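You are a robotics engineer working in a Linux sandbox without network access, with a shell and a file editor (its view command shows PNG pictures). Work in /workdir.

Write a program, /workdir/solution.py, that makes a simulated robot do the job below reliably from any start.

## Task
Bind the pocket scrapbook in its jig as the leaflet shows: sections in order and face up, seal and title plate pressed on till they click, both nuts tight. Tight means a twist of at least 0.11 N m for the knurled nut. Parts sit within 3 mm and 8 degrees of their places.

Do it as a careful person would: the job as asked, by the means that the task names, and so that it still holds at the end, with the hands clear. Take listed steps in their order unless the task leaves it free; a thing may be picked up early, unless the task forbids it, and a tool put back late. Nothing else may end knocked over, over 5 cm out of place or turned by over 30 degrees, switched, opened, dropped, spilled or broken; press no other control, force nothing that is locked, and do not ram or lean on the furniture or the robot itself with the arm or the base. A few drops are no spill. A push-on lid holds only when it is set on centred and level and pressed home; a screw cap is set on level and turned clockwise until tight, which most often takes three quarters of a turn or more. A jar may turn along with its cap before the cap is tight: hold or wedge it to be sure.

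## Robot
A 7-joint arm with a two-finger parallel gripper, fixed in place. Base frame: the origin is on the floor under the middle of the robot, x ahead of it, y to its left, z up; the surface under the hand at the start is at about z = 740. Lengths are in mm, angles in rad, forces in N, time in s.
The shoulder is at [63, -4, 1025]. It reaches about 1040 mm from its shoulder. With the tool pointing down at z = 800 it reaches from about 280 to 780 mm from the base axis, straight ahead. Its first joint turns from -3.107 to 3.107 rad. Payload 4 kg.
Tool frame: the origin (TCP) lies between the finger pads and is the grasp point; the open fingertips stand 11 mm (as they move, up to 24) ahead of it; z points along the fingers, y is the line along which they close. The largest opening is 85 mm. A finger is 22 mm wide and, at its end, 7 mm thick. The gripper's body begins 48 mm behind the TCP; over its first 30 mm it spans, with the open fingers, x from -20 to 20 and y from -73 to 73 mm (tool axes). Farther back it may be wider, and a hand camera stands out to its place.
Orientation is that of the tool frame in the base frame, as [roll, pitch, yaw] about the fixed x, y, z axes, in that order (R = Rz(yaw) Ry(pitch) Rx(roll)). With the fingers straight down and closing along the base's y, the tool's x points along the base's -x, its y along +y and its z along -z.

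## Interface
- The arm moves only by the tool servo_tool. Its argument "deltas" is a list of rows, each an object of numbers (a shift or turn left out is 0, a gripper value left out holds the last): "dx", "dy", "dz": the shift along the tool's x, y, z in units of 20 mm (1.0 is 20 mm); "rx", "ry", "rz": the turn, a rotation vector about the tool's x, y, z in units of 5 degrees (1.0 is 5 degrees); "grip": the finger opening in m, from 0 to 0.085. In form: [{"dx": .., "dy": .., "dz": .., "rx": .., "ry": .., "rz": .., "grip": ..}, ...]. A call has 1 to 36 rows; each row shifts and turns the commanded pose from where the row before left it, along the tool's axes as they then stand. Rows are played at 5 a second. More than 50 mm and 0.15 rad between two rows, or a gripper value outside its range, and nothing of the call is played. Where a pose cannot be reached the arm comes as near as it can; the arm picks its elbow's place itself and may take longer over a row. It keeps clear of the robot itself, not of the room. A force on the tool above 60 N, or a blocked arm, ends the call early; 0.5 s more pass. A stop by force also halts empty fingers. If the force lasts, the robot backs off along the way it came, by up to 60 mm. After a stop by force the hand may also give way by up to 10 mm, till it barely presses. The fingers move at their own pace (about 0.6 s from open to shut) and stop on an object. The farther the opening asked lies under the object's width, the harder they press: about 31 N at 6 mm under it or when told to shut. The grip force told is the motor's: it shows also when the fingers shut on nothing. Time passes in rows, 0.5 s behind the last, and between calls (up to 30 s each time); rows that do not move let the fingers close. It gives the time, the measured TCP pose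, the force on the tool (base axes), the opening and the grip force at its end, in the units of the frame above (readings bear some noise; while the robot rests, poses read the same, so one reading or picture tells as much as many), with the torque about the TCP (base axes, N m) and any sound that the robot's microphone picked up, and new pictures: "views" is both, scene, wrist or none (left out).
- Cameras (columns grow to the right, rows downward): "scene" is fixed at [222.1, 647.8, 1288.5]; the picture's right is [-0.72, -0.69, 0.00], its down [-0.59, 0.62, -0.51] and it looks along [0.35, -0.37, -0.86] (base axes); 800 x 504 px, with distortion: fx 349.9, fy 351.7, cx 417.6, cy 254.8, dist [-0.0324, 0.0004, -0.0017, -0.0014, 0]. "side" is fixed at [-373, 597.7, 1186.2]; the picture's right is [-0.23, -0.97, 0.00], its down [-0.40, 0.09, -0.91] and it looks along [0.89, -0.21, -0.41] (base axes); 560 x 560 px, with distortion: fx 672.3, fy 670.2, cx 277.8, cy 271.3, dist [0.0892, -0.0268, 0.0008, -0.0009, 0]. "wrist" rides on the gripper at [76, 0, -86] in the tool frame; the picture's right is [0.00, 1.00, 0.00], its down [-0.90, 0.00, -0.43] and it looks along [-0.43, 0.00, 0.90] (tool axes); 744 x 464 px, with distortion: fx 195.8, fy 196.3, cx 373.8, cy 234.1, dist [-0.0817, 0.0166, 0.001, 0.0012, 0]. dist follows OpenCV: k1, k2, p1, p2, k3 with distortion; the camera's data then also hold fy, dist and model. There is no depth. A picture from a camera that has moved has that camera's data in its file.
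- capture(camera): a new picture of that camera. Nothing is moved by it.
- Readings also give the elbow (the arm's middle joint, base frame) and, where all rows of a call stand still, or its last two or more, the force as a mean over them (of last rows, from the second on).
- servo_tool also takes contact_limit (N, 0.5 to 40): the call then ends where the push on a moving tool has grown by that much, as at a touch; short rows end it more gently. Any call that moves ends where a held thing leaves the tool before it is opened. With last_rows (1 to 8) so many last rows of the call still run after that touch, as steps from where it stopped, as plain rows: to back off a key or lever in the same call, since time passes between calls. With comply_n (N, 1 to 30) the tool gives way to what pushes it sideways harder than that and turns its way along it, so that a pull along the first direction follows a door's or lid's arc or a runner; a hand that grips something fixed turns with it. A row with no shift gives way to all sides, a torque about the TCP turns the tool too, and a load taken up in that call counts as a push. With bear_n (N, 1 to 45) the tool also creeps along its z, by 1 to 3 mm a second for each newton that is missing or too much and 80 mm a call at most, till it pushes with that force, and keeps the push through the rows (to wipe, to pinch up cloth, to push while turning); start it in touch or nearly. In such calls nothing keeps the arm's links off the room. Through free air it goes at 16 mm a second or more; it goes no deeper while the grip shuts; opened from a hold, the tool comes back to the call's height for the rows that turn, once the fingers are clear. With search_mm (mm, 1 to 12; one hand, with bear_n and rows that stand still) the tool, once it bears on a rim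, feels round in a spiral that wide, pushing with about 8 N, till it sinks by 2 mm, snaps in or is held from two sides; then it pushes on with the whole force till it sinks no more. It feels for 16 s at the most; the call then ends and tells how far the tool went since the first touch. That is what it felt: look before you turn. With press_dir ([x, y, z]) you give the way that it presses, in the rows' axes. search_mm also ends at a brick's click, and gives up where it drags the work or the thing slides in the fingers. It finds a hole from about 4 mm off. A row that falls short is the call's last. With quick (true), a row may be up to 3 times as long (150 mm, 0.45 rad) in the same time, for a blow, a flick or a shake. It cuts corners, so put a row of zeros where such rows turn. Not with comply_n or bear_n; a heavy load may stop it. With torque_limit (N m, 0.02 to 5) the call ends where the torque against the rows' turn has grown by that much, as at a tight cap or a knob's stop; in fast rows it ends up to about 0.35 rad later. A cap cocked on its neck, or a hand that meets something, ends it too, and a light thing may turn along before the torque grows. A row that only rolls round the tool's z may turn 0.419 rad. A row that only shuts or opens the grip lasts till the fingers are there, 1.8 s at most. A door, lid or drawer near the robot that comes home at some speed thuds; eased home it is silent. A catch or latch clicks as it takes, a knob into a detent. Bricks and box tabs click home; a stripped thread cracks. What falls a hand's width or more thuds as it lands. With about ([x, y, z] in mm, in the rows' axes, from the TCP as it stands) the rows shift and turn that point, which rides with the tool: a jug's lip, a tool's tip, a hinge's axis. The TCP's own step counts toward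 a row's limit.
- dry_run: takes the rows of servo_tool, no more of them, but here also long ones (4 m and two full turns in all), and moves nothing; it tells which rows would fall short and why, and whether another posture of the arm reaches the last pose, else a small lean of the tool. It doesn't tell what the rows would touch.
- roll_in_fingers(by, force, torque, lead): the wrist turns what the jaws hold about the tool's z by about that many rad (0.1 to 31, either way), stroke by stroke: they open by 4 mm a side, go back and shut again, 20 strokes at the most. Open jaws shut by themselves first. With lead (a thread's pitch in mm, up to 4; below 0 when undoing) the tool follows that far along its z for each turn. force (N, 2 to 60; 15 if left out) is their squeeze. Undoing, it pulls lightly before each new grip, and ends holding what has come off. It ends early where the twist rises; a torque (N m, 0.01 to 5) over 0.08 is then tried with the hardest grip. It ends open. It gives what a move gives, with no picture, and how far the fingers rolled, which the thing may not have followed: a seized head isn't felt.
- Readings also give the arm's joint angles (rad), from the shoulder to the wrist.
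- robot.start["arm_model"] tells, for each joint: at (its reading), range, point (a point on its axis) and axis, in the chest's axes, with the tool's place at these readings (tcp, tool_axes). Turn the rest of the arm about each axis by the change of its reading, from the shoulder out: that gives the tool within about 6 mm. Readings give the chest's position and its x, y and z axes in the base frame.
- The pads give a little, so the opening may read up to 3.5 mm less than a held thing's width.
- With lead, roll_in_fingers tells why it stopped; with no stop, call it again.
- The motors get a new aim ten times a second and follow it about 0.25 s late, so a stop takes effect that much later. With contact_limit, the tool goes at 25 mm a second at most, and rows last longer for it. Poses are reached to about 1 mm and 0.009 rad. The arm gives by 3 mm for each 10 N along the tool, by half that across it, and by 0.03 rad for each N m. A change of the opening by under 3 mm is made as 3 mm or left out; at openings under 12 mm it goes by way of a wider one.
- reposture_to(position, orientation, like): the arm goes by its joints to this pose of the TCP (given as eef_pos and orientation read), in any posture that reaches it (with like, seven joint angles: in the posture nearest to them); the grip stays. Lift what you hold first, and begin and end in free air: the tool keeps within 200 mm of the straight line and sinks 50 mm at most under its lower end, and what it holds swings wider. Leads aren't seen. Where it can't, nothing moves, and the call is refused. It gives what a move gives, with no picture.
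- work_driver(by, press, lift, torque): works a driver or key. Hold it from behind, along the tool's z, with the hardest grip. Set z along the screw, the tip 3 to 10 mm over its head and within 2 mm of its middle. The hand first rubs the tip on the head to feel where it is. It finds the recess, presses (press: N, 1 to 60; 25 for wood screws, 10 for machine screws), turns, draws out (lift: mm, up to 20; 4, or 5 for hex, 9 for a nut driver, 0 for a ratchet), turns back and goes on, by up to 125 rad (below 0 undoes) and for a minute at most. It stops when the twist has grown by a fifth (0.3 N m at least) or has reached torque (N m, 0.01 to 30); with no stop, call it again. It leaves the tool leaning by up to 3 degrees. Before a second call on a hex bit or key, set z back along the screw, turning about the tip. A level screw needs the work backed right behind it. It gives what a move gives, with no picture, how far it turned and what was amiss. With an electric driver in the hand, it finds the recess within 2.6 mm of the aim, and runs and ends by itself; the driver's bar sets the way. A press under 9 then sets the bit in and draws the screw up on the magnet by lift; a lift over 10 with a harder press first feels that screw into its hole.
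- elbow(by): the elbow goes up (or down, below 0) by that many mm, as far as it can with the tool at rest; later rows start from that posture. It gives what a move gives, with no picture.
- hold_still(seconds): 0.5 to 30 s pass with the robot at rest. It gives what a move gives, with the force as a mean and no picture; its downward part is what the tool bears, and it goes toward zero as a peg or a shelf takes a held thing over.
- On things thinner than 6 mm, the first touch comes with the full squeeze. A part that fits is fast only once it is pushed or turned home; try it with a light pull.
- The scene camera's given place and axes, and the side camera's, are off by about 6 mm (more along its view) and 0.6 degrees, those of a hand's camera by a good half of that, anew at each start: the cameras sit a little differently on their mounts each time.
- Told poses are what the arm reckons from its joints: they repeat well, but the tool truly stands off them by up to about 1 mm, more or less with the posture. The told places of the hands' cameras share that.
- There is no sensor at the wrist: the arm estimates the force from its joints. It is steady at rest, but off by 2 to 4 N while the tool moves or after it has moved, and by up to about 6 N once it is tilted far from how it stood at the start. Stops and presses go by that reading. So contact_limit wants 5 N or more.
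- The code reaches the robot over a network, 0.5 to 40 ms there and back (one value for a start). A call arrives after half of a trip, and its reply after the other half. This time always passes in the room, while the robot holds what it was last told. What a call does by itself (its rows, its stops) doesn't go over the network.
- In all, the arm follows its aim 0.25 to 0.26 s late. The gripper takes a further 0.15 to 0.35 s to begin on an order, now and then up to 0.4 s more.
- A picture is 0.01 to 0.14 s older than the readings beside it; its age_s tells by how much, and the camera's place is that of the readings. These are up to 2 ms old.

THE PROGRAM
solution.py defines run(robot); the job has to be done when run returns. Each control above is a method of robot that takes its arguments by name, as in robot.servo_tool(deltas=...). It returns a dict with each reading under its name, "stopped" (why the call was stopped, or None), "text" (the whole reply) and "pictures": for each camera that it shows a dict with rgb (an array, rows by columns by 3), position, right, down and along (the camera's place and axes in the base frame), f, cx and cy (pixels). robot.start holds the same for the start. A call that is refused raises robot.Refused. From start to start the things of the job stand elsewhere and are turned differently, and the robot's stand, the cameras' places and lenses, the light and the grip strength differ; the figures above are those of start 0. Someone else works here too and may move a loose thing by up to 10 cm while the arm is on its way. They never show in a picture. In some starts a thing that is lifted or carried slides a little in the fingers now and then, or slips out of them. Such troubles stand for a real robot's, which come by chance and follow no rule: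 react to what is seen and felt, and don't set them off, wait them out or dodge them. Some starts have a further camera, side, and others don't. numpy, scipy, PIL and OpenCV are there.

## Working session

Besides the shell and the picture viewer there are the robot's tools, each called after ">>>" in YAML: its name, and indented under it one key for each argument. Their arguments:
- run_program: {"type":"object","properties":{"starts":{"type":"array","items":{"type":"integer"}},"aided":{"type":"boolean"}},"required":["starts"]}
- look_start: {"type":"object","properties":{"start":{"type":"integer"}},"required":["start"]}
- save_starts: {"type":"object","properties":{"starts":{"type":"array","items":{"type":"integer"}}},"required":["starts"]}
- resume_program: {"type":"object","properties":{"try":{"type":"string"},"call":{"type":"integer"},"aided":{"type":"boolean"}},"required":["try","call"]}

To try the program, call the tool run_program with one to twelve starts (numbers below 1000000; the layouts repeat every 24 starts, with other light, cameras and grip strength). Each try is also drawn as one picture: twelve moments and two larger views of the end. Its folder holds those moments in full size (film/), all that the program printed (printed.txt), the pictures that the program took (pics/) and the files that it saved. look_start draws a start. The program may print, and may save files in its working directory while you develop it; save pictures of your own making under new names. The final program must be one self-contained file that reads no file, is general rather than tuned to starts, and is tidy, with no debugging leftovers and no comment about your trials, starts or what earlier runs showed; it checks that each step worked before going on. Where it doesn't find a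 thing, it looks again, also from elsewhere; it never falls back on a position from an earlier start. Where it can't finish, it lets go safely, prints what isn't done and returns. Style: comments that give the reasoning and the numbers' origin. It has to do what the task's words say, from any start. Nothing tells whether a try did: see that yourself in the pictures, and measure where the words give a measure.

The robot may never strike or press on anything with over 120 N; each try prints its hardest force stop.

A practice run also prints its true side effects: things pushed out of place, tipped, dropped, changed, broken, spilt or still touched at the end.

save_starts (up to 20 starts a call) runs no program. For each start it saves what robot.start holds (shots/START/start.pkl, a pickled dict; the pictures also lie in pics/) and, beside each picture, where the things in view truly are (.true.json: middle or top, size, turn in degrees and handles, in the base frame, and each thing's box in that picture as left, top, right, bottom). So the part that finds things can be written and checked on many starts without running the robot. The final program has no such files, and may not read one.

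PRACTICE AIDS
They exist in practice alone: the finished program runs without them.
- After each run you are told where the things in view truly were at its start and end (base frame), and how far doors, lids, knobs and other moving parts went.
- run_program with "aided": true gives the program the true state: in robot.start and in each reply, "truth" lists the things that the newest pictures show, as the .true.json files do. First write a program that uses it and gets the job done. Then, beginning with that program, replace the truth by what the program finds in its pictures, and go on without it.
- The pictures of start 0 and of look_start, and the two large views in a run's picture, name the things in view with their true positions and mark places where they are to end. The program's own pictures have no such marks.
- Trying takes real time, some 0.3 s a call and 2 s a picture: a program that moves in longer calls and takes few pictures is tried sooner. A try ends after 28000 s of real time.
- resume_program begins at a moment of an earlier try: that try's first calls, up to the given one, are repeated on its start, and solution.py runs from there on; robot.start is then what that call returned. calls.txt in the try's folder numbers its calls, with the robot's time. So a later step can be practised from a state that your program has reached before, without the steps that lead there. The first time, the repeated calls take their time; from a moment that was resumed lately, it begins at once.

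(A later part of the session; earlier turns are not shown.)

```bash
cd /workdir && cat src/30_parts.py
```

```text
# ---------------------------------------------------------------- the parts
# Sizes are measured on the kit. Each part's frame lies in the middle of its top face: x runs across the book,
# away from the spine, and y along the spine, toward the book's head.

TABLE, RACK_FLOOR, TRAY, RAILS, JIG_TOP = 740.0, 743.0, 746.0, 751.0, 758.0
POSTS = np.array([(-19.0, 35.0, 0.0), (-19.0, -35.0, 0.0)])
POST_HEIGHT = 63.0  # over the back cover's underside; the last 4 mm are a cone
BRACKET_HEIGHT = 4.8

JIG_PLATE = rectangle((50, 75), z=-0.8, piece=15)  # its rounded edge shows a little under the top
BRACKET = ((28.6, 54.7), (14.7, 54.7), (14.7, 62.7), (36.6, 62.7), (36.6, 36.7), (28.6, 36.7))
JIG_BRACKETS = joined(polygon([(sx * x, sy * y) for x, y in BRACKET], z=BRACKET_HEIGHT, sign=1)
                      for sx in (-1, 1) for sy in (-1, 1))

# Spreads for a fit (x, y, z in mm; roll, pitch, yaw in rad).
LYING = (4, 4, 4, 0.03, 0.03, 0.1)  # from one picture, which tells little of a tilt
ASKEW = (4, 4, 8, 0.12, 0.12, 0.1)
FLAT = (2, 2, 0.3, 0.002, 0.002, 0.1)  # on a surface of known height
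JUST_GRIPPED = (1, 1, 0.5, 0.015, 0.015, 0.03)
UNMOVED = (0.4, 0.4, 0.3, 0.003, 0.003, 0.005)
SWINGS = (-0.14, -0.07, 0.07, 0.14)  # rad; each step moves a board's end by what a nearby search takes in
NEARBY = (3, 2, 1.5)  # pixels; a search so short doesn't stray onto the edges of things beneath


def jig_shape(eye):
    return JIG_BRACKETS.silhouette(eye, BRACKET_HEIGHT) + JIG_PLATE.upper_rim(eye)


def posts_shape(eye, low, high):
    return joined(rod(eye, post, low, high, 2.4, piece=5) for post in POSTS)


def holes(x):
    return joined(circle((x, y, 0), 2.9, 4, weight=1.5) for y in POSTS[:, 1])


def either_way(*values):
    return (0, *(sign * value for value in values for sign in (1, -1)))


def best(fits):
    return max(fits, key=lambda fit: fit.quality)


def familiar(fit):
    """Glare or shade may hide the colours of a part that was seen there before, so its edges alone count nearly as much."""
    fit.quality = max(fit.quality, fit.outlined - 0.2)
    return fit


def hole_contrast(view, pose, x, y):
    """A hole's colour against the face round it, as a logarithm."""
    hole, face = (view.colours(pose, circle((x, y, 0), radius, 2)) for radius in (1.0, 5.3))
    return np.log(hole.mean(0) / np.median(face, 0))


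def brassiness(face, beyond, spared):
    """From 0 to 1. Brass has much less blue in it than the wood or table beyond, of which so many percent are spared."""
    blue, round_about = np.percentile(face[:, 2] / face[:, 0], 40), np.percentile(beyond[:, 2] / beyond[:, 0], spared)
    return ramp(blue / round_about, 0.95, 0.7) * ramp(np.median(face[:, 1] / face[:, 0]), 0.4, 0.55)


class Part:
    """A kind of loose part: how it is seen and how it is held."""

    name = ""
    half, thick = (0.0, 0.0), 0.0
    place = (0.0, 0.0)  # in the book's frame
    flat = None  # its outline from above
    step = 1.3  # mm a pixel when a picture is searched for it; about what the hand camera gives from 250 mm
    yaws = half_turn(3)  # 1.5 degrees off moves a board's corner by one such pixel
    flips = (0.0,)  # turns that the flat outline doesn't tell apart but the full shape does
    twins = (0.0,)  # turns that pictures from afar don't tell apart
    spins = (0.0,)  # turns that make no difference to the part at all
    least = 0.5  # the quality from which a fit is believed
    upset = ()  # its form when it has fallen the wrong way up
    lean = None  # of such a form: the turn (about the jaws' length, about their line) from which it falls back
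    perches = True  # whether it can come to rest on the book
    tipping_rolls = (0.2, 0.4, 0.6, 0.9)  # rad; a fit finds its way from half the step between them
    rests = ((RAILS, 2.0), (RACK_FLOOR, 1.5), (TABLE, 2.0))  # usual heights, and from how near each is taken as true
    sides = (math.pi / 2, -math.pi / 2)  # where the hand camera may point, in the part's frame
    grip_at = (0.0, 0.0)
    width = 0.0  # between the jaws
    slack = 7.0  # between each open jaw and the part
    tips = -4.5  # the fingertips' height over the part's underside, where there is room for that
    stands = 0.0  # what stands up from its top face
    shifts = (0.0,)  # of the grip along the jaws
    rolls = (0.0,)  # degrees by which the jaws may stand askew to the part's sides
    most_level_roll = 4.0  # for a part that lies level; one finger then stands 4 mm lower on a board than the other
    most_pitch, most_roll = 6.0, 2.0  # degrees that the hand may lean when it sets the part in the book
    most_shift = 12.0  # the gripper's links are 40 mm wide, and have to go between the posts

    @property
    def small(self):
        """One picture tells neither the distance nor the tilt of a small part."""
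        return max(self.half) < 20

    @property
    def spacing(self):
        """Sightings nearer together than this are of the same thing."""
        return max(min(self.half), 6.0)

    def shape(self, eye):
        return self.flat.upper_rim(eye)

    def shapes(self):
        return [self.shape]

    def tint(self, view):
        return view

    def likeness(self, view, pose):
        """From 0 to 1: whether the colours at this pose are the part's. Edges alone fit many things."""
        return 1.0

    def fit(self, views, guess, sigma, reaches=(5, 3, 2, 1.5)):
        tinted = [self.tint(view) for view in views]
        fit = max((Fit(tinted, shape, guess, sigma, reaches) for shape in self.shapes()), key=lambda fit: fit.support)
        fit.outlined = fit.support * min(1.0, fit.shown / 0.8)
        fit.quality = fit.outlined * max(self.likeness(view, fit.pose) for view in views)
        return fit

    def match(self, views, guess):
        return best(self.fit(views, guess.spun(flip), FLAT if self.small else LYING) for flip in self.flips)

    def hinged(self, pose):
        """Poses that keep one edge where pose has it, and swing the opposite one up or down."""
        for axis, angles in ((0, self.tipping_rolls), (1, (0.15, 0.3, 0.45))):
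            for way, angle in itertools.product((-1, 1), either_way(*angles)[1:]):
                edge = way * self.half[axis] * heading(axis * math.pi / 2)
                yield pose @ swing(edge, angle * heading((1 - axis) * math.pi / 2))

    def aslant(self, views, pose):
        """The best fit of a part that leans on something, from a level pose that has caught some of its edges."""
        return best(self.fit(views, guess.spun(flip), ASKEW) for guess in self.hinged(pose) for flip in self.flips)

    def distinct(self, fits, eye):
        """The best fit in each direction from the eye, best first."""
        kept = []
        for fit in sorted(fits, key=lambda fit: -fit.quality):
            if all(level_gap(fit.pose.along_sight(eye, k.pose.p[2]).p, k.pose.p) > self.spacing for k in kept):
                kept.append(fit)
        return kept

    def sightings(self, view, centre, half, rests, known, fallen):
        """Fits of this part in a square of the picture. rests are heights it may lie on, known are earlier poses."""
        fits = [familiar(self.fit([view], pose, FLAT if self.small else LYING)) for pose in known]
        for rest in rests:
            plan = Plan(self.tint(view), at_height(centre, rest + self.thick), half, self.step)
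            guesses = plan.matches(self.flat, self.yaws, 0.3, self.spacing)
            fits += [self.match([view], guess) for guess in guesses]
        if fallen and not self.small:
            doubtful = [fit for fit in self.distinct(fits, view.camera.p) if fit.quality < 0.75]
            nearest = sorted(doubtful, key=lambda fit: level_gap(fit.pose.p, centre) / 300 - fit.quality)
            fits += [self.aslant([view], fit.pose) for fit in nearest[:4]]
        return [fit for fit in fits if fit.quality > self.least + 0.25 * fit.pose.tilt]  # a free tilt fits more things

    def nearest(self, pose, other):
        """Of the poses that look the same as pose, the one turned most like other."""
        return min((pose.spun(turned) for turned in self.twins), key=lambda p: abs(wrap(p.yaw - other.yaw)))

    def centred(self, view, pose):
        return pose

    def resting(self, pose):
        """The height of its top, if it lies about flat on one of its usual rests."""
        flat = pose.tilt < np.interp(sum(self.half), (40, 80), (0.1, 0.04))  # the smaller, the less sure its tilt
        tops = [rest + self.thick for rest, within in self.rests if flat and abs(pose.p[2] - self.thick - rest) < within]
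        return tops[0] if tops else None

    def locate(self, views, guess):
        """The full pose from two pictures, the first from about straight above."""
        tilts = [0.12 if reach > 20 else 0.03 for reach in self.half[::-1]]  # a short side shows no tilt
        sigma, eye = (4, 4, 4, *tilts, 0.1), views[0].camera.p
        if self.small:
            above = self.centred(views[0], self.fit(views[:1], guess, FLAT).pose)
            heights = np.arange(max(above.p[2] - 14, TABLE + self.thick), above.p[2] + 15)
            z = max(heights, key=lambda z: self.fit(views[1:], above.along_sight(eye, z), UNMOVED, (1.5,)).quality)
            fit = self.fit(views, above.along_sight(eye, z), sigma, (2, 1.5))
            z = self.resting(fit.pose) or max(fit.pose.p[2], TABLE + self.thick)
            fit.pose = Pose.level(above.along_sight(eye, z).p, fit.pose.yaw)
            return familiar(fit)
        guesses = [guess.along_sight(eye, guess.p[2] + rise) for rise in (-3, 0, 3)]
        fits = [self.fit(views, guess, sigma, (7, 5, 3, 2, 1.5))] + [self.fit(views, g, sigma, NEARBY) for g in guesses]
        fit = best(map(familiar, fits))
        if fit.quality < 0.6:
            fit = best([fit, self.aslant(views, guess)])
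        if self.resting(fit.pose):
            flat = fit.pose.along_sight(eye, self.resting(fit.pose))
            fit = self.fit(views, Pose.level(flat.p, flat.yaw), FLAT, NEARBY)
        return familiar(fit)

    def firmest(self, views, pose, shifts, sigma):
        return max((self.fit(views, pose @ shift, sigma, NEARBY) for shift in shifts), key=lambda fit: fit.support)

    def slips(self, side, pads):
        """How it may move in jaws that hold it at pads: down, along them, or round the line between them."""
        along, across = heading(side), heading(side + math.pi / 2)
        slips = [Pose(mm * UP) for mm in (0, -3, -6, 3)]
        if self.small:
            return slips
        return slips + [Pose(mm * along) for mm in (-8, -4, 4, 8)] + [swing(pads, a * across) for a in SWINGS]

    def in_jaws(self, view, pose, side, pads):
        """The fit of a part that was held at pose, but may have moved in the jaws."""
        along = np.abs(heading(side)[:2])
        sigma = (0.3, 0.3, 1.5, 0.005, 0.005, 0.02) if self.small else (*(1 + 2 * along), 1, *(0.05 - 0.035 * along), 0.03)
        return self.firmest([view], pose, self.slips(side, pads), sigma)

    def on_book(self, views, seat):
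        """The fit of a board at its seat or stuck above it; if it isn't there, that of the board beneath."""
        rises = (0, -self.thick, *range(4, round(JIG_TOP + POST_HEIGHT - seat.p[2]) + 6, 4))
        return self.firmest(views, seat, [Pose(rise * UP) for rise in rises], (1, 1, 1.5, 0.04, 0.06, 0.02))

    def corners(self):
        x, y = self.half
        return box_corners((-x, x), (-y, y), (0, -self.thick))

    def underside(self, inset=0.0):
        xs, ys = (np.linspace(inset - reach, reach - inset, math.ceil(reach / 2) + 1) for reach in self.half)
        return box_corners(xs, ys, (-self.thick,))


class Section(Part):
    half, thick, width = (27.0, 53.0), 4.4, 54.0
    flat = rectangle(half)
    flips = (0.0, math.pi)
    shifts = either_way(12, 24, 35, 45)
    rolls = either_way(2, 4, 8, 13, 19)

    def __init__(self, name):
        self.name = name

    def shape(self, eye):
        return self.flat.upper_rim(eye) + holes(POSTS[0, 0])

    def likeness(self, view, pose):
        """A busy print can pass for holes, so the margin between the holes must also be plain."""
        rgb, seen, _ = view.plan(pose @ Pose((POSTS[0, 0], 0, 0)), (5, 26), 1.0)
        grey = np.log(np.maximum(rgb.mean(-1), 0) + 40)
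        busy = np.abs(cv2.GaussianBlur(grey, (0, 0), 0.8) - cv2.GaussianBlur(grey, (0, 0), 3))
        pierced = max(np.abs(hole_contrast(view, pose, x, y)).max() for x, y, _ in POSTS)
        return ramp(busy[seen].mean() if seen.any() else 0.05, 0.2, 0.0) * ramp(pierced, -0.15, 0.25)


class FrontCover(Section):
    half, thick, width = (28.0, 54.0), 3.0, 56.0
    flat = rectangle(half)
    paper = polygon([(27.3, -53.1), (27.3, 53.1), (-9.5, 53.1), (-9.5, -53.1)], sign=-1)  # pale, on a dark board
    spine = polygon([(-9.5, -54), (-9.5, 54), (-28, 54), (-28, -54)])

    def shape(self, eye):
        return self.paper + self.spine.only(self.spine.out[:, 0, 0] < 0.5).upper_rim(eye) + holes(POSTS[0, 0])


class BackCover(Part):
    """It is taken by both posts: they stand clear of whatever the cover lies on or against."""

    name = "back cover"
    half, thick = (28.0, 54.0), 3.0
    paper = rectangle((24, 50), sign=-1)  # pale, inside a dark border
    border = rectangle((27.9, 53.8), sign=1, weight=0.5)
    flat = paper + border
    flips = (0.0, math.pi)
    sides = (0.0, math.pi)
    grip_at, width, slack, tips = (POSTS[0, 0], 0.0), 74.8, 5.1, 28.0
    stands = POST_HEIGHT - thick
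    rolls = either_way(2)
    most_pitch = 30.0  # the posts keep the fingers well clear of the jig

    def board(self, eye):
        return self.paper + self.border.silhouette(eye, self.thick)

    def shape(self, eye):
        return self.board(eye) + posts_shape(eye, 2, 55)

    def likeness(self, view, pose):
        border, paper = (view.colours(pose, rectangle(half)).mean(-1) for half in ((26, 52), (20, 46)))
        return ramp(np.percentile(border, 70) / np.median(paper), 0.8, 0.6)

    def slips(self, side, pads):
        """Either round post may also slide along its pad by itself."""
        return super().slips(side, pads) + [swing(post, angle * UP) for post in POSTS for angle in SWINGS]

    def match(self, views, guess):
        # A tilt swings the posts far out of place, so the board alone gives it first.
        guess = Fit(views, self.board, guess, ASKEW, (7, 5, 3, 2)).pose
        return best(self.fit(views, guess.spun(flip), LYING, (8, 5, 3, 2, 1.5)) for flip in self.flips)


class Strip(Part):
    name, place = "brass strip", (POSTS[0, 0], 0.0)
    half, thick, width, slack = (8.0, 51.0), 3.0, 16.0, 4.5
    rests = ((RAILS, 4.0), (RACK_FLOOR, 1.5), (TABLE, 2.0))  # its stand is as high as the rails
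    flat = rectangle(half) + holes(0)
    twins = spins = (0.0, math.pi)
    tipping_rolls = ()
    shifts = either_way(6, 12, 24, 41)
    rolls = either_way(4, 8, 12, 20, 30)
    most_level_roll, most_pitch, most_roll = 12.0, 10.0, 4.0  # it is narrow, so both fingers still reach it

    def shape(self, eye):
        return rectangle(self.half).upper_rim(eye) + holes(0)

    def likeness(self, view, pose):
        """A rail looks the same all along. Each hole, dark or pale, stands out from the brass 7 mm before and behind it."""
        face = np.maximum(view.plan(pose, (2, POSTS[0, 1] + 8), 1.0)[0], 0) + 8
        spots = np.abs(np.log(face[7:-7] / np.sqrt(face[:-14] * face[14:]))).max(-1).mean(1)
        pierced = min(spots[:3].mean(), spots[-3:].mean()) - np.median(spots)
        # The cover's dark green spine has the same shape. Brass is redder than that, unless it is burnt out.
        red, green, _ = np.median(face, (0, 1))
        brassy = max(ramp(green / red, 1.0, 0.85), ramp(red, 150, 230))
        return brassy * ramp(np.percentile(face[..., 2] / face[..., 0], 30), 1.2, 0.6) * ramp(pierced, 0.05, 0.3)


class Emblem(Part):
    """What is pressed into a frame on the front cover. The jaws close along the spine, clear of the posts."""

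    step = 0.9
    rests = ((RAILS, 6.0), (RACK_FLOOR, 1.5), (TABLE, 2.0))  # their stands are as high as the rails
    sides = (0.0, math.pi)
    slack = 5.0
    tips = 0.5  # the fingers land on the frame, which stands 1.5 mm proud, when the emblem has just entered it
    most_pitch = 0.0


class Plate(Emblem):
    name, place = "title plate", (9.5, 24.0)
    half, thick, width = (15.0, 9.0), 5.0, 18.0
    label = rectangle((12.8, 6.9), sign=-1, piece=4, trim=1)
    flat = label
    yaws = half_turn(6)
    twins = (0.0, math.pi)

    def shape(self, eye):
        return self.label + rectangle(self.half, piece=5, weight=0.3).upper_rim(eye)

    def shapes(self):
        """In full glare the label and the rim burn out into one white patch."""
        return [self.shape, lambda eye: rectangle(self.half, piece=4, trim=1, sign=-1)]

    def centred(self, view, pose):
        """Glare on the rim passes for an end of the label, so the ends of the lettering decide."""
        grey = np.log(np.maximum(view.plan(pose, (18, 5), 0.25)[0].mean(-1), 0) + 10)
        across, along = np.abs(np.arange(-5, 5.1, 0.25)), np.abs(np.arange(-13, 13.1, 0.25))
        ink = np.abs(grey[across > 3.7].mean(0) - grey[across <= 2].mean(0))
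        scores = np.correlate(np.minimum(ink, np.median(ink[32:-32])), np.select([along > 11.1, along > 8], [-1.6, 1.0]))
        return pose @ Pose(((scores.argmax() - len(scores) // 2) * 0.25 - 0.3, 0, 0))  # it stands 0.3 mm to the right

    def reading(self, view, pose):
        """How well the picture matches its word: over 0.4 if it is the plate, and some 0.25 less if turned round."""
        word = cv2.putText(np.zeros((80, 400), np.float32), "TRAVELS", (10, 60), cv2.FONT_HERSHEY_SIMPLEX, 2, 1.0, 3)
        word = word[word.any(1)][::-1, slice(*np.flatnonzero(word.any(0))[[0, -1]])]
        word = np.pad(cv2.resize(word, (86, 17), interpolation=cv2.INTER_AREA), 2)  # 21.5 by 4.25 mm
        ink = -np.log(np.maximum(view.plan(pose, (15, 5), 0.25)[0].mean(-1), 0) + 10)
        strokes = [cv2.GaussianBlur(picture, (0, 0), 1.8) - cv2.GaussianBlur(picture, (0, 0), 5) for picture in (ink, word)]
        return cv2.matchTemplate(*strokes, cv2.TM_CCOEFF_NORMED).max()

    def locate(self, views, guess):
        fit = super().locate(views, guess)
        reading, turned = max((np.mean([self.reading(view, fit.pose.spun(t)) for view in views]), t) for t in self.twins)
        fit.pose = fit.pose.spun(turned)
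        if reading < 0.3:
            fit.quality = 0.0
        return fit

    def likeness(self, view, pose):
        """A white label with dark lettering, in a brass rim that has much less blue in it."""
        paper, rim = (view.colours(pose, rectangle(half)) for half in ((11, 5), (14.2, 8.2)))
        lettering = view.colours(pose, line((-9, 0, 0), (9, 0, 0), UP, piece=4))
        whiter = np.median(paper[:, 2] / paper[:, 0]) - np.median(rim[:, 2] / rim[:, 0])
        burnt_out = ramp(np.percentile(rim[:, 1], 60), 220, 250)
        return max(ramp(whiter, 0.0, 0.1), burnt_out) * ramp(lettering.mean() / np.median(paper.mean(-1)), 1.05, 0.9)


class Seal(Emblem):
    name, place = "seal", (9.5, -24.0)
    half, thick, width = (14.0, 14.0), 7.0, 28.0
    # The wax's radius every 10 degrees, with the bee upright. Its lobes tell how the seal is turned.
    radii = (13.4, 13.3, 13.1, 12.9, 12.8, 12.8, 12.8, 12.7, 12.6, 12.5, 12.5, 12.7, 13.0, 13.2, 13.1, 12.8, 12.3, 12.0,
             12.0, 12.7, 13.6, 13.6, 12.9, 12.7, 12.7, 12.8, 12.8, 12.9, 12.9, 12.8, 12.5, 12.2, 12.0, 12.2, 12.6, 13.0)
    # From afar, blur takes half a millimetre off it.
    wax = polygon([(r - 0.5) * heading(k * math.pi / 18) for k, r in enumerate(radii)], z=-1.5, trim=0, sign=1)
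    flat = circle((0, 0, 0), 12.2)
    yaws = (0.0,)
    least = 0.42  # little else is so red

    def shape(self, eye):
        return self.wax.silhouette(eye, 1.0)

    def match(self, views, guess):
        return best(self.fit(views, guess.spun(angle), FLAT, NEARBY) for angle in 2 * half_turn(15))

    def nearest(self, pose, other):
        """From afar the lobes are too faint to correct the turn that was known."""
        return Pose.level(pose.p, other.yaw)

    def locate(self, views, guess):
        fit = super().locate(views, self.match(views[:1], guess).pose)
        fit.pose = self.nearest(fit.pose, guess)
        return fit

    def close_up(self, view, guess):
        """Its pose from a picture that is taken 60 mm over it and shows the lobes, to about 2 degrees."""
        angles, reaches = 2 * half_turn(1), np.arange(9.5, 15, 0.05)
        ways, pose = np.array([heading(angle) for angle in angles]), guess
        for _ in range(4):
            colours = view.sample(view.project(pose(ways[:, None] * reaches[:, None] - 1.5 * UP)))[0] + 2
            share = np.clip(colours @ (0, 1.25, -0.25) / colours[..., 0], 0.35, 0.85)  # wax is low, the frame high
            share = cv2.GaussianBlur(share, (0, 0), sigmaX=4, sigmaY=1)
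            found = reaches[np.gradient(share, axis=1).argmax(1)]
            pose = pose @ Pose(2 * found @ ways / len(ways))
        lobes = np.interp(angles, angles[::5], self.radii - np.mean(self.radii), period=2 * math.pi)
        misfits = [np.minimum(np.abs(np.roll(lobes, k) + np.median(found) - found), 0.5).mean() for k in range(len(angles))]
        # A turn far from the guess has to fit clearly better.
        return pose.spun(angles[np.argmin(misfits + 0.03 * (np.abs(wrap(angles)) > 0.3))])

    @staticmethod
    def redness(rgb):
        """Brass in shade is nearly as red as the wax, but has less blue in it. A sheen takes wax down to 0.3."""
        return rgb @ (1, -1.5, 0.5) / (rgb[..., 0] + 10)

    def likeness(self, view, pose):
        return ramp(np.percentile(self.redness(view.colours(pose, circle((0, 0, 0), 9, 4))), 30), 0.18, 0.32)

    def tint(self, view):
        """Red shows dark and all else pale."""
        return view.recoloured(np.repeat(20 + 450 * np.clip(0.6 - self.redness(view.rgb)[..., None], 0, 0.4), 3, -1))


class Nut(Part):
    name = "nut"
    half, thick, width = (8.0, 8.0), 10.5, 16.0
    bore = circle((0, 0, 0), 2.6, 4, sign=1, weight=1.5)
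    flat = circle((0, 0, 0), 8) + bore
    step = 0.9
    yaws = (0.0,)
    sides = spins = np.radians(np.arange(0, 360, 15))
    tips = 1.5
    most_pitch = 0.0
    lean = (0.0, 1.25)  # it stays up to 0.99, and mostly tumbles on over its side

    def shape(self, eye):
        return circle((0, 0, 0), 8, 10).upper_rim(eye) + self.bore

    def likeness(self, view, pose):
        """A smooth face round a dark bore, and another colour beyond it on most sides."""
        face, beyond = (np.log(view.colours(pose, circle((0, 0, 0), radius, 4))) for radius in (5.3, 10.5))
        rough = np.abs(face - (np.roll(face, 1, 0) + np.roll(face, -1, 0)) / 2).mean()  # a gleam changes smoothly
        apart = np.percentile(np.abs(beyond - np.median(face, 0)).max(-1), 30)
        return ramp(hole_contrast(view, pose, 0, 0).mean(), -0.1, -0.4) * ramp(rough, 0.14, 0.07) * ramp(apart, 0, 0.15)


class TippedNut(Part):
    """A nut that has fallen on its side; x runs along its bore."""

    name = "tipped nut"
    half, thick, width = (5.25, 8.0), 15.4, 16.0
    flat = rectangle(half, piece=4, trim=1)
    step = 0.9
    yaws = half_turn(10)
    twins = spins = sides = (0.0, math.pi)
    tips = 2.0
    lean = (0.0, 1.05)  # it stays up to 0.58

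    def shape(self, eye):
        middle, bore = -self.thick / 2 * UP, heading(0) * self.half[0]
        sight = unit((eye - middle) * (0, 1, 1))
        across = np.cross(heading(0), sight)
        outlines = [line(middle + 8 * out - 0.8 * bore, middle + 8 * out + 0.8 * bore, out, 4) for out in (across, -across)]
        for end in (bore, -bore):  # of the end that faces the eye, the lower half makes the outline
            rim = [middle + end + 8 * (math.cos(a) * across + math.sin(a) * sight * np.sign((end - eye) @ end))
                   for a in np.linspace(0.4, math.pi - 0.4, 4)]
            outlines += [line(a, b, unit(end)) for a, b in zip(rim, rim[1:])]
        return joined(outlines)

    def likeness(self, view, pose):
        return brassiness(view.colours(pose, rectangle((3, 5), z=-2, trim=0)),
                          view.colours(pose, rectangle((11, 13), z=-8, trim=0)), 25)


class StripOnEdge(Part):
    """The strip when it stands on a long edge, most likely leaning on something."""

    name = "brass strip on its edge"
    half, thick, width, slack = (1.5, 51.0), 16.0, 3.0, 6.0
    flat = rectangle((4, 51))  # seen from aside, it covers more than its own width
    twins = spins = (0.0, math.pi)
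    least = 0.42
    perches, tipping_rolls, rests = False, (), ()
    tips = 9.0
    shifts, rolls, most_level_roll = Strip.shifts, Strip.rolls, Strip.most_level_roll
    lean = (0.55, 0.0)  # it stays up to 0.19, and may be held 0.21 askew

    def shape(self, eye):
        return rectangle(self.half, sign=1).silhouette(eye, self.thick)

    def tint(self, view):
        """Brass shows dark, and the rails of the racks vanish."""
        share = (view.rgb[..., 2:] + 8) / (view.rgb[..., :1] + 8)
        return view.recoloured(np.repeat(300 * np.clip(share, 0.1, 0.7), 3, -1))

    def fit(self, views, guess, sigma, reaches=(5, 3, 2, 1.5)):
        """Its lean is left free, and then left out: jaws that take it by its top edge set it upright."""
        fit = super().fit(views, guess, (*sigma[:4], 8 * sigma[4], sigma[5]), reaches)
        fit.pose = Pose.level(fit.pose.p, fit.pose.yaw)
        return fit

    def match(self, views, guess):
        return best(self.fit(views, guess @ Pose((aside, 0, 0), turn((0, roll, 0))), LYING)
                    for aside, roll in itertools.product(either_way(8), either_way(0.5)))

    def likeness(self, view, pose):
        """It is known by the face that is turned to the eye; from above, neither is in sight."""
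        way = np.sign(pose.local(view.camera.p)[0])
        face = pose @ Pose((way * self.half[0], 0, -self.thick / 2), turn((0, way * math.pi / 2, 0)))
        return max(STRIP.likeness(view, face), 0.35)


class FaceDown(Part):
    """An emblem that shows its plain brass back."""

    step = 0.9
    slack, tips = Emblem.slack, Emblem.tips
    least = 0.55
    lean = (0.0, 1.98)  # on its edge it stays up to 1.8

    def __init__(self, emblem, outline, spins):
        self.name, self.half, self.thick, self.width = f"overturned {emblem.name}", emblem.half, emblem.thick, emblem.width
        self.outline, self.flat, self.yaws = outline, outline(0), emblem.yaws
        self.twins = self.spins = self.sides = spins

    def likeness(self, view, pose):
        """Brass that ends on all sides, unlike the strip, and has no bore, unlike a nut."""
        rgb = cv2.GaussianBlur(view.plan(pose, np.multiply(self.half, 0.7), 1.0)[0].clip(0) + 8, (0, 0), 0.7)
        grey = np.log(rgb.mean(-1))
        rough = np.abs(grey - cv2.GaussianBlur(grey, (0, 0), 2)).max()
        return brassiness(rgb.reshape(-1, 3), view.colours(pose, self.outline(3)), 6) * ramp(rough, 0.3, 0.15)


BACK, STRIP, PLATE, SEAL, NUT = BackCover(), Strip(), Plate(), Seal(), Nut()
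STRIP.upset, NUT.upset = (StripOnEdge(),), (TippedNut(),)
PLATE.upset = (FaceDown(PLATE, lambda margin: rectangle(np.add(PLATE.half, margin), piece=4, trim=1), PLATE.twins),)
SEAL.upset = (FaceDown(SEAL, lambda margin: circle((0, 0, 0), SEAL.half[0] + margin, 16), NUT.spins),)
# In the leaflet's order.
BOARDS = [Section(name + " section") for name in (
    "road map", "marbled", "ledger", "bus ticket", "postage", "music", "blue patterned", "moth", "dictionary",
    "shell")] + [FrontCover("front cover")]
```

```bash
cd /workdir && cat /tmp/ed.py && cat dev/build.sh && cat dev/log.py | head -80 && cat dev/resume.py && cat /tmp/m.py
```

```text
def sub(f,a,b,n=1):
    f='/workdir/src/'+f; s=open(f).read(); assert s.count(a)>=1,(f,a); open(f,'w').write(s.replace(a,b) if n==0 else s.replace(a,b,n))
def cut(f,a,b,new):
    f='/workdir/src/'+f; s=open(f).read(); i=s.index(a); j=s.index(b,i+1) if b else len(s); open(f,'w').write(s[:i]+new+s[j:])
#!/bin/bash
# build.sh [extra files]: concatenates src/*.py (+extras) into solution.py
cd /workdir; cat src/*.py "$@" > solution.py; python -m py_compile solution.py && wc -l solution.py


# ---- dev logging
import json,os,sys,time,traceback
np.set_printoptions(precision=2,suppress=True,linewidth=200)
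_n=[0]; _J=[None]; _L=open('log.txt','w')
def log(*a):
    j=_J[0]; print(f"[{j.arm.reply['time_s']:.0f} c{j.arm.calls} v{_n[0]}]" if j else '',*a,file=_L,flush=True)
def save(view,tag,arm=None):
    f=f'v{_n[0]:03d}_{tag}'; _n[0]+=1
    cv2.imwrite(f+'.png',view.rgb[...,::-1].astype(np.uint8),[cv2.IMWRITE_PNG_COMPRESSION,1])
    R=view.told.R
    d=dict(position=view.told.p.tolist(),right=R[:,0].tolist(),down=R[:,1].tolist(),along=R[:,2].tolist(),f=view.focal[0],fy=view.focal[1],cx=view.middle[0],cy=view.middle[1],dist=view.dist.tolist(),opening=view.opening)
    d.update(eef=view.tool.p.tolist(),ori=Rotation.from_matrix(view.tool.R).as_euler('xyz').tolist(),mount=list(map(float,arm.mount)))
    json.dump(d,open(f+'.json','w')); view.name=f; return view
def P(p,ref=None):
    if ref is None and _J[0].book: ref=_J[0].stock.layout if _J[0].stock else _J[0].book.pose
    q=ref.inverse()@p if ref else p
    return f"({q.p[0]:.1f},{q.p[1]:.1f},{p.p[2]:.1f} y{math.degrees(q.yaw):.1f} t{math.degrees(q.tilt):.1f})"
def hook(cls,name,after=None,before=None):
    old=getattr(cls,name) if cls else globals()[name]
    def new(*a,**k):
        if before: before(*a,**k)
        r=old(*a,**k)
        if after: after(r,*a,**k)
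        return r
    if cls: setattr(cls,name,new)
    else: globals()[name]=new
Arm.calls=-1
def _read(r,self,reply):
    self.calls+=1
    if self.stopped and 'as much as was asked' not in self.stopped: log('STOP',self.stopped[:110],P(self.pose),reply['force'],self.opening)
    if 'heard' in reply.get('text',''): log('HEARD',[l for l in reply['text'].splitlines() if 'heard' in l],reply['force'])
hook(Arm,'read',_read)
def _look(r,self):
    self.calls+=1; f=sys._getframe(2)
    while f.f_code.co_name in('look_from','look_closely','new'): f=f.f_back
    save(r,f.f_code.co_name,self)
hook(Arm,'look',_look)
def _init(r,self,robot): _J[0]=self
hook(Job,'__init__',_init)
hook(Job,'calibrate',lambda r,self,*a:log('cal',r,self.book.pose.p,round(math.degrees(self.book.pose.yaw),2),self.arm.mount*[1,1,1,57.3,57.3,57.3]))
CAP=[70]; _n0=[0]
class TooLong(BaseException): pass
import pickle
_PARTS={p.name:p for p in [v for v in list(globals().values()) if isinstance(v,Part)]+BOARDS+[f for q in (STRIP,PLATE,SEAL,NUT) for f in q.upset]}
class _Pk(pickle.Pickler):
    def persistent_id(self,o): return 'C:'+o.__name__ if isinstance(o,type) and globals().get(o.__name__) is o else o.name if isinstance(o,Part) else 'ROBOT' if o is _J[0].arm.robot else 'REPLY' if o is _J[0].arm.reply else 'VIEWS' if o is _J[0].book_views else None
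def _dump(job):
    with open(f'state{job.arm.calls}.pkl','wb') as f: _Pk(f).dump(job)
def _load(path,robot):
    class U(pickle.Unpickler):
        def persistent_load(self,n): return globals()[n[2:]] if n[:2]=='C:' else robot if n=='ROBOT' else robot.start if n=='REPLY' else [] if n=='VIEWS' else _PARTS[n]
    return U(open(path,'rb')).load()
def _at(self,step,*a):
    try: _dump(self)
    except Exception as e: log('nodump',e)
    _n0[0]=_n[0]; log('==',step.__name__,*[getattr(x,'name',x) for x in a],f'cpu {time.process_time():.0f}')
def _loud(f):
    @functools.wraps(f)
    def g(*a,**k):
        try: return f(*a,**k)
        except (Setback,_J[0].arm.robot.Refused): raise
        except Exception: log('EXCEPTION',traceback.format_exc()); print('EXCEPTION caught'); raise
    return g
_att=Job.attempt
Job.attempt=lambda self,step,*a:_att(self,_loud(step),*a)
Job.recover=_loud(Job.recover)
hook(Job,'attempt',before=_at)
def _cap(self):
    if _n[0]-_n0[0]>CAP[0]: _n0[0]=_n[0]; raise TooLong()
hook(Arm,'look',before=_cap)
def _ci(r,self,part):
    t,g=r; log(' grasp',part.name,P(t.pose),'side',round(math.degrees(g.side)),'lean',np.degrees(stance(g.tool)[1][:2]).round(),'roll',round(math.degrees(stance(g.over(t.pose))[0])),'cover',round(g.cover,1),'open',g.opening,'at',g.over(Pose((0,0,0)))((0,0,fingertip(g.width)))[:2].round(),'doubt',round(t.doubt(part),1))
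hook(Job,'close_in',_ci)
_D=open('data.jsonl','w')
def rec(kind,view,part,pose,**k):
    print(json.dumps(dict(kind=kind,view=view.name,part=part.name,p=pose.p.tolist(),R=pose.R.tolist(),table=_J[0].stock.table.tolist(),**k)),file=_D,flush=True)
def _me(r,part,views,guess):
    log('  locate q',round(r.quality,2),P(r.pose),'from',P(guess))


# ---- dev harness: goes on from a saved state
def _resume(robot,path):
    job=_load('/workdir/runs/'+path,robot); _J[0]=job
    for p in (STRIP,PLATE,SEAL,NUT): job.stock.others.setdefault(p.upset[0],[])
    job.arm.read(robot.hold_still(seconds=0.5)); job.arm.aim=job.arm.pose
    return job
def _lost(job,part,at):
    job.stock.tracks(part).clear() if part is not NUT else None
    job.stock.disturbed.add(part); job.stock.last_seen=job.stock.layout@Pose.level(at[:3],at[3])
def _steps(job,*steps):
    for s in steps:
        t=job.attempt(*s); log('RESULT',t); print(t)
    job.withdraw()
def run(robot):
    try: _main(robot)
    except TooLong: log('TOO LONG'); print('too long')
    except Exception: log(traceback.format_exc()); print('EXCEPTION')
def _main(robot):
    job=_resume(robot,'056_start250/state457.pkl'); job.stock.stand=[]
    p=job.stock.layout@Pose.level((25.4,159.7,-4),math.radians(-75))
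    job.stock.note_stand(p); log(len(job.stock.stand))
    job.stock.disturbed.add(STRIP); job.stock.last_seen=p
    job.arm.rise(60)
    _steps(job,(job.thread,STRIP))
```

```bash
cd /workdir && cat src/10_camera.py src/15_search.py
```

```text
# ---------------------------------------------------------------- geometry

UP = np.array([0.0, 0.0, 1.0])


def heading(angle):
    """Level unit vector at this angle from the base's x."""
    return np.array([math.cos(angle), math.sin(angle), 0.0])


def bearing(vector):
    return math.atan2(vector[1], vector[0])


def wrap(angle):
    return (angle + math.pi) % (2 * math.pi) - math.pi


def turn(rotation_vector):
    return cv2.Rodrigues(np.asarray(rotation_vector, float))[0]


def turn_vector(matrix):
    return Rotation.from_matrix(matrix).as_rotvec()


def unit(vectors):
    return vectors / (np.linalg.norm(vectors, axis=-1, keepdims=True) + 1e-12)


def at_height(point, z):
    return np.array([point[0], point[1], z], float)


def level_gap(a, b):
    return math.hypot(a[0] - b[0], a[1] - b[1])


def ramp(value, bad, good):
    return float(np.clip((value - bad) / (good - bad), 0, 1))


class Pose:
    """A frame: origin p (mm) and axes R (columns). pose(points) gives its points in the parent frame."""

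    def __init__(self, p, R=np.eye(3)):
        self.p, self.R = np.array(p, float), np.array(R, float)

    @staticmethod
    def level(p, yaw):
        return Pose(p, turn(UP * yaw))

    def __call__(self, points):
        return np.asarray(points, float) @ self.R.T + self.p

    def __matmul__(self, other):
        return Pose(self(other.p), self.R @ other.R)

    def local(self, points):
        return (np.asarray(points, float) - self.p) @ self.R

    def inverse(self):
        return Pose(-self.p @ self.R, self.R.T)

    def shifted(self, by):
        return Pose(self.p + by, self.R)

    def at_height(self, z):
        return Pose(at_height(self.p, z), self.R)

    def along_sight(self, eye, z):
        """Slid along the line from eye to height z: one picture tells a direction much better than a distance."""
        return self.shifted((self.p - eye) * (z - self.p[2]) / (self.p[2] - eye[2]))

    def nudged(self, six):
        """Shifted by six[:3] and turned about its own origin by six[3:], both in the parent's axes."""
        return Pose(self.p + six[:3], turn(six[3:]) @ self.R)

    def spun(self, angle):
        return Pose(self.p, self.R @ turn(UP * angle))

    @property
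    def yaw(self):
        return bearing(self.R[:, 0])

    @property
    def tilt(self):
        return math.acos(min(1.0, abs(self.R[2, 2])))


def swing(point, rotation_vector):
    """The motion that turns things about a point."""
    return Pose(point, turn(rotation_vector)) @ Pose(-point)


def alike(a, b, mm, rad):
    return np.linalg.norm(a.p - b.p) < mm and np.linalg.norm(turn_vector(a.R.T @ b.R)) < rad


# ---------------------------------------------------------------- pictures

def fingertip(opening):
    """How far the fingertips stand ahead of the TCP; felt by touching the table at these openings."""
    return float(np.interp(opening, [0, 16, 28, 40, 54, 66, 85], [24.0, 24.3, 23.9, 22.8, 20.6, 17.4, 11.0]))


def box_corners(xs, ys, zs):
    return np.stack(np.meshgrid(xs, ys, zs, indexing="ij"), -1).reshape(-1, 3).astype(float)


def box_height(pose, half, points):
    """The height of a box's top face, which lies at pose, over or under each point; 0 beside it."""
    heights = points[:, 2] - pose.local(points)[:, 2] / max(pose.R[2, 2], 0.1)
    return heights * (np.abs(pose.local(np.c_[points[:, :2], heights])[:, :2]) < half).all(1)


def hand_hulls(opening):
    """Convex pieces that cover the gripper, in the tool frame: body, then pad, back and links of each finger."""
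    tip, half = fingertip(opening), opening / 2
    hulls = [np.vstack([box_corners((-16, 16), (-35, 35), (-49,)), box_corners((-38, 38), (-45, 45), (-75, -100))])]
    for side in (-1, 1):
        def span(x, inner, outer, *zs):
            return box_corners((-x, x), (side * inner, side * outer), zs)

        knuckle = span(14, half + 6, half + 16, tip - 38)
        hulls += [span(11, half, half + 7.5, tip, tip - 38), np.vstack([span(8, half + 6, half + 10, tip - 8), knuckle]),
                  np.vstack([knuckle, span(19, half + 5, half + 22, tip - 50), span(20, 8, 64 + half / 4, -62, -90)])]
    return hulls


class View:
    """One picture and its camera. mount is the found error of the hand camera's told pose, in its own axes."""

    def __init__(self, picture, mount=np.zeros(6), tool=None, opening=0.0):
        self.rgb = np.asarray(picture["rgb"], np.float32)
        u, _, vt = np.linalg.svd(np.array([picture["right"], picture["down"], picture["along"]], float).T)
        self.told = Pose(picture["position"], u @ vt)
        self.focal = np.array([picture["f"], picture.get("fy", picture["f"])], float)
        self.middle = np.array([picture["cx"], picture["cy"]], float)
        self.dist = np.array(picture.get("dist", np.zeros(5)), float)
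        self.tool, self.opening = tool, opening
        self.remount(mount)
        self.clear = np.ones(self.rgb.shape[:2], np.uint8)
        if tool is not None:
            for hull in hand_hulls(opening):
                self.blank(tool(hull))

    def remount(self, mount):
        self.camera = self.told @ Pose(mount[:3], turn(mount[3:]))

    def recoloured(self, rgb):
        other = copy.copy(self)
        other.rgb = np.asarray(rgb, np.float32)
        return other

    def through_lens(self, rays):
        """The pixels for these slopes (right, down) of the line of sight."""
        x, y = rays[..., 0], rays[..., 1]
        r2 = np.minimum(x * x + y * y, 9.0)  # the lens polynomial means nothing far outside the picture
        k1, k2, p1, p2, k3 = self.dist
        gain = 1 + r2 * (k1 + r2 * (k2 + r2 * k3))
        return self.middle + self.focal * np.stack([x * gain + 2 * p1 * x * y + p2 * (r2 + 2 * x * x),
                                                    y * gain + p1 * (r2 + 2 * y * y) + 2 * p2 * x * y], -1)

    def project(self, points):
        local = self.camera.local(points)
        depth = local[..., 2:]
        return np.where(depth > 1.0, self.through_lens(local[..., :2] / np.maximum(depth, 1.0)), -1e4)

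    def blank(self, hull, margin=2):
        """Leaves out the part of the picture that a convex body covers."""
        local = self.camera.local(hull)
        ring = cv2.convexHull((local[:, :2] / np.maximum(local[:, 2:], 8.0)).astype(np.float32))
        # Points between the corners follow the bend that the wide lens gives a straight edge.
        rays = ring + (np.roll(ring, -1, 0) - ring) * np.linspace(0, 1, 20)[:, None]
        outline = [self.through_lens(rays.reshape(-1, 2)).round().astype(np.int32)]
        cv2.fillPoly(self.clear, outline, 0)
        cv2.polylines(self.clear, outline, True, 0, 2 * margin)

    def sample(self, pixels):
        """Colours at these pixels, and whether each lies in the picture and clear of the hand."""
        grid = pixels.reshape(pixels.shape[0], -1, 2).astype(np.float32)
        colours = cv2.remap(self.rgb, grid, None, cv2.INTER_CUBIC, borderMode=cv2.BORDER_REPLICATE)
        seen = cv2.remap(self.clear, grid, None, cv2.INTER_NEAREST) > 0
        return colours.reshape(pixels.shape[:-1] + (3,)), seen.reshape(pixels.shape[:-1])

    def colours(self, pose, outline):
        """The colours in sight along an outline, lifted off zero so that ratios hold in deep shade."""
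        colours, seen = self.sample(self.project(pose(outline.points.reshape(-1, 3))))
        return np.maximum(colours[seen], 0) + 8 if seen.any() else np.ones((1, 3))

    def plan(self, pose, half, step):
        """The picture redrawn on a plane: rows run along the pose's y, columns along its x."""
        xs, ys = (np.arange(-round(h / step), round(h / step) + 1) * step for h in half)
        points = pose(np.stack(np.broadcast_arrays(xs[None, :], ys[:, None], 0.0), -1))
        return self.sample(self.project(points)) + (points,)


# ---------------------------------------------------------------- fitting outlines to pictures

SAMPLES = 6  # per piece of an outline; their mean profile evens out grain and printed patterns


class Outline:
    """Short pieces of a thing's edges in its own frame.

    points, out (away from the thing) and along are pieces x SAMPLES x 3. sign is +1 where the outside is the
    brighter side, -1 where it is the darker, 0 where that isn't known.
    """

    def __init__(self, points, out, along, sign=0, weight=1.0):
        self.points = np.asarray(points, float)
        self.out, self.along = (np.broadcast_to(v, self.points.shape) for v in (out, along))
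        self.sign, self.weight = (np.broadcast_to(v, len(self.points)).astype(float) for v in (sign, weight))

    def __add__(self, other):
        return Outline(*(np.concatenate([getattr(self, name), getattr(other, name)])
                         for name in ("points", "out", "along", "sign", "weight")))

    def only(self, keep):
        return Outline(self.points[keep], self.out[keep], self.along[keep], self.sign[keep], self.weight[keep])

    def moved(self, by, trust=1.0):
        return Outline(self.points + by, self.out, self.along, self.sign, self.weight * trust)

    def facing(self, eye):
        """Tangent of the angle under which the wall below each piece is seen; below 0 the wall is hidden."""
        sight = eye - self.points.mean(1)
        return (sight * self.out.mean(1)).sum(1) / np.maximum(sight[:, 2], 1.0)

    def upper_rim(self, eye):
        """A wall in view adds its foot as a second edge close by, so its rim is trusted less."""
        return Outline(self.points, self.out, self.along, self.sign,
                       self.weight * np.where(self.facing(eye) > 0.03, 0.3, 1.0))

    def silhouette(self, eye, height):
        """The outer edge of a body of one colour: the foot of walls in view, the rim of the others."""
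        drop = np.where(self.facing(eye) > 0, height, 0.0)[:, None, None] * UP
        return Outline(self.points - drop, self.out, self.along, self.sign, self.weight)


def joined(outlines):
    first, *others = outlines
    return sum(others, first)


def spread(pieces):
    return ((np.arange(pieces * SAMPLES) + 0.5) / (pieces * SAMPLES)).reshape(pieces, SAMPLES, 1)


def line(start, end, out, piece=10.0, **kind):
    start, end = np.asarray(start, float), np.asarray(end, float)
    pieces = max(1, round(np.linalg.norm(end - start) / piece))
    return Outline(start + spread(pieces) * (end - start), out, unit(end - start), **kind)


def polygon(corners, z=0.0, trim=1.5, piece=10.0, **kind):
    """Sides of a polygon, each cut short by trim at its corners, which blur rounds off."""
    corners = np.array([at_height(c, z) for c in corners])
    following = np.roll(corners, -1, 0)
    sense = np.sign(np.cross(corners, following)[:, 2].sum())
    return joined(line(a + unit(b - a) * trim, b - unit(b - a) * trim, sense * np.cross(unit(b - a), UP), piece, **kind)
                  for a, b in zip(corners, following))


def rectangle(half, **kind):
    x, y = half
    return polygon([(x, -y), (x, y), (-x, y), (-x, -y)], **kind)


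def circle(centre, radius, pieces=8, **kind):
    angles = spread(pieces)[..., 0] * 2 * math.pi
    out = np.stack([np.cos(angles), np.sin(angles), 0 * angles], -1)
    return Outline(np.asarray(centre, float) + radius * out, out, np.cross(UP, out), **kind)


def rod(eye, foot, low, high, radius, **kind):
    """The two silhouette lines of an upright rod."""
    foot = np.asarray(foot, float)
    sight = at_height(eye - foot, 0.0)
    side = unit(np.cross(UP, sight))
    left, right = (line(foot + s * radius * side + low * UP, foot + s * radius * side + high * UP, s * side, **kind)
                   for s in (-1, 1))
    return left + right


class Edges:
    """Where a picture shows the pieces of an outline, looked for within reach pixels of a supposed pose."""

    def __init__(self, view, outline, pose, reach):
        world = pose(outline.points)
        pixels = view.project(world)
        along = unit(view.project(world + 0.5 * outline.along @ pose.R.T) - pixels)
        normal = along[..., ::-1] * [1, -1]
        outward = view.project(world + 0.5 * outline.out @ pose.R.T) - pixels
        normal = normal * np.where((normal * outward).sum(-1, keepdims=True) < 0, -1, 1)
        steps = np.arange(-reach - 1.0, reach + 1.01, 0.25)
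        colours, seen = view.sample(pixels[:, :, None] + normal[:, :, None] * steps[:, None])
        profile = colours.mean(1)
        # The step over 1.5 pixels, relative to the brightness there, so that shade and full light count alike.
        step = (profile[:, 6:] - profile[:, :-6]) / (profile.mean((1, 2)) + 40)[:, None, None]
        strength = np.sqrt((step ** 2).mean(-1))
        strength[step.mean(-1) * outline.sign[:, None] < 0] = 0
        offsets, inner = steps[4:-4], strength[:, 1:-1]
        peak = (inner >= strength[:, :-2]) & (inner > strength[:, 2:])
        best = (peak * inner * np.exp(-(offsets / reach) ** 2)).argmax(1)
        rows = np.arange(len(best))
        before, top, after = (strength[rows, best + k] for k in range(3))
        offset = offsets[best] + 0.125 * (before - after) / np.minimum(before - 2 * top + after, -1e-6)
        visible = seen[:, :, len(steps) // 2 - 4:len(steps) // 2 + 5].all((1, 2)) & seen[rows, :, best + 4].all(1)
        found = visible & peak[rows, best] & (top > 0.025)
        self.view, self.outline, self.found, self.visible = view, outline, found, visible
        self.points, self.normal = outline.points[found], normal[found]
        self.target = (pixels * normal).sum(-1).mean(1)[found] + offset[found]
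        self.weight = (outline.weight * np.minimum(top / 0.12, 1.0))[found]

    def errors(self, pose):
        return (self.view.project(pose(self.points)) * self.normal).sum(-1).mean(1) - self.target


EDGE_NOISE = 0.35  # pixels; the scatter of a piece about a good fit


class Fit:
    """The pose of a thing from its outline in one or more views.

    shape(eye) gives the outline as seen from eye (in the thing's frame). The guess holds the result with the
    spreads in sigma (mm, rad; its own axes). Where mount is given, the hand camera's mount is refined too.
    support is the share of the pieces in sight that lie on an edge; shown is the share in sight.
    """

    def __init__(self, views, shape, guess, sigma, reaches=(5, 3, 2, 1.5), mount=None):
        sigma = np.array(sigma if mount is None else (*sigma, *MOUNT_SIGMA), float)
        state = np.zeros(6) if mount is None else np.r_[np.zeros(6), mount]

        def pose_at(values):
            if mount is not None:
                for view in views:
                    view.remount(values[6:])
            return guess @ Pose(values[:3], turn(values[3:6]))

        def errors_at(values):
            pose = pose_at(values)
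            return np.concatenate([e.errors(pose) for e in edges])

        probe = np.tile([1e-2] * 3 + [1e-4] * 3, len(state) // 6)
        for reach in reaches:
            pose = pose_at(state)
            edges = [Edges(view, shape(pose.local(view.camera.p)), pose, reach) for view in views]
            weight = np.concatenate([e.weight for e in edges])
            errors = errors_at(state)
            slopes = np.stack([errors_at(state + d) - errors for d in np.diag(probe)], 1) / probe
            change = np.zeros(len(state))
            for width in np.geomspace(reach, max(reach / 4, 0.5), 6):  # stray edges lose their say step by step
                trust = weight / (1 + ((errors + slopes @ change) / width) ** 2) ** 2 / EDGE_NOISE ** 2
                normal = slopes.T @ (slopes * trust[:, None]) + np.diag(sigma ** -2)
                change = -np.linalg.solve(normal, slopes.T @ (trust * errors) + state / sigma ** 2)
            state = state + change
        self.pose, self.mount, self.edges = pose_at(state), state[6:], edges
        in_sight = sum((e.outline.weight * e.visible).sum() for e in edges)
        self.support = (weight * np.exp(-(errors_at(state) / 0.9) ** 2)).sum() / max(in_sight, 1e-6)
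        self.shown = in_sight / sum(e.outline.weight.sum() for e in edges)


# The hand camera is told to be off by about 3.5 mm (more along its view) and 0.35 degrees.
MOUNT_SIGMA = (5.0, 5.0, 10.0, 0.01, 0.01, 0.01)


# ---------------------------------------------------------------- searching pictures

class Plan:
    """A picture redrawn from above on a level plane, to be searched for outlines."""

    def __init__(self, view, centre, half, step):
        self.view, self.step = view, step
        self.rgb, self.seen, self.points = view.plan(Pose(centre), (half, half), step)
        # Very flat lines of sight smear the picture beyond use.
        sight = view.camera.p - self.points
        self.seen &= sight[..., 2] > 0.42 * np.linalg.norm(sight, axis=-1)
        smooth = cv2.GaussianBlur(self.rgb, (0, 0), 0.7)
        level = smooth.mean(-1, keepdims=True) + 40
        gx, gy = (cv2.Sobel(smooth, cv2.CV_32F, dx, 1 - dx) / 8 / level for dx in (1, 0))
        self.steepness = np.sqrt((gx * gx + gy * gy).mean(-1))
        # An edge's direction as a doubled angle is the same for either sense of the step, and sums to
        # nothing over a pattern. Its length nears 1 for a clear edge, however strong.
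        scale = self.seen / (self.steepness ** 2 + 0.025 ** 2)
        self.field = [cv2.GaussianBlur((part.mean(-1) * scale).astype(np.float32), (0, 0), 0.6)
                      for part in (gx * gx - gy * gy, 2 * gx * gy)]

    def scores(self, outline, yaw):
        """For each place, the mean agreement of the edges there with the outline at this yaw (1 at best)."""
        R = turn(UP * yaw)
        points = outline.points.reshape(-1, 3) @ R.T
        angle = np.arctan2(*(outline.out.reshape(-1, 3) @ R.T)[:, 1::-1].T)
        weight = np.repeat(outline.weight, SAMPLES) / outline.weight.sum() / SAMPLES
        cells = np.round(points[:, 1::-1] / self.step).astype(int)
        half = np.abs(cells).max(0)
        total = 0
        for part, wave in zip(self.field, (np.cos, np.sin)):
            kernel = np.zeros(2 * half + 1, np.float32)
            np.add.at(kernel, tuple((cells + half).T), weight * wave(2 * angle))
            total = total + cv2.filter2D(part, -1, kernel, borderType=cv2.BORDER_CONSTANT)
        return total

    def score(self, outline, pose):
        return self.scores(outline, pose.yaw).flat[np.linalg.norm(self.points - pose.p, axis=-1).argmin()]

    def matches(self, outline, yaws, least, apart, most=12):
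        """The best places and yaws for a flat outline, at least apart mm from each other."""
        best, which = np.full(self.seen.shape, -1.0, np.float32), np.zeros(self.seen.shape)
        for yaw in yaws:
            scores = self.scores(outline, yaw)
            which[scores > best] = yaw
            best = np.maximum(best, scores)
        found = []
        while len(found) < most and best.max() > least:
            cell = np.unravel_index(best.argmax(), best.shape)
            found.append(Pose.level(self.points[cell], which[cell]))
            cv2.circle(best, (int(cell[1]), int(cell[0])), round(apart / self.step), -1.0, -1)
        return found


def half_turn(step_degrees):
    return np.radians(np.arange(0, 180, step_degrees))
```

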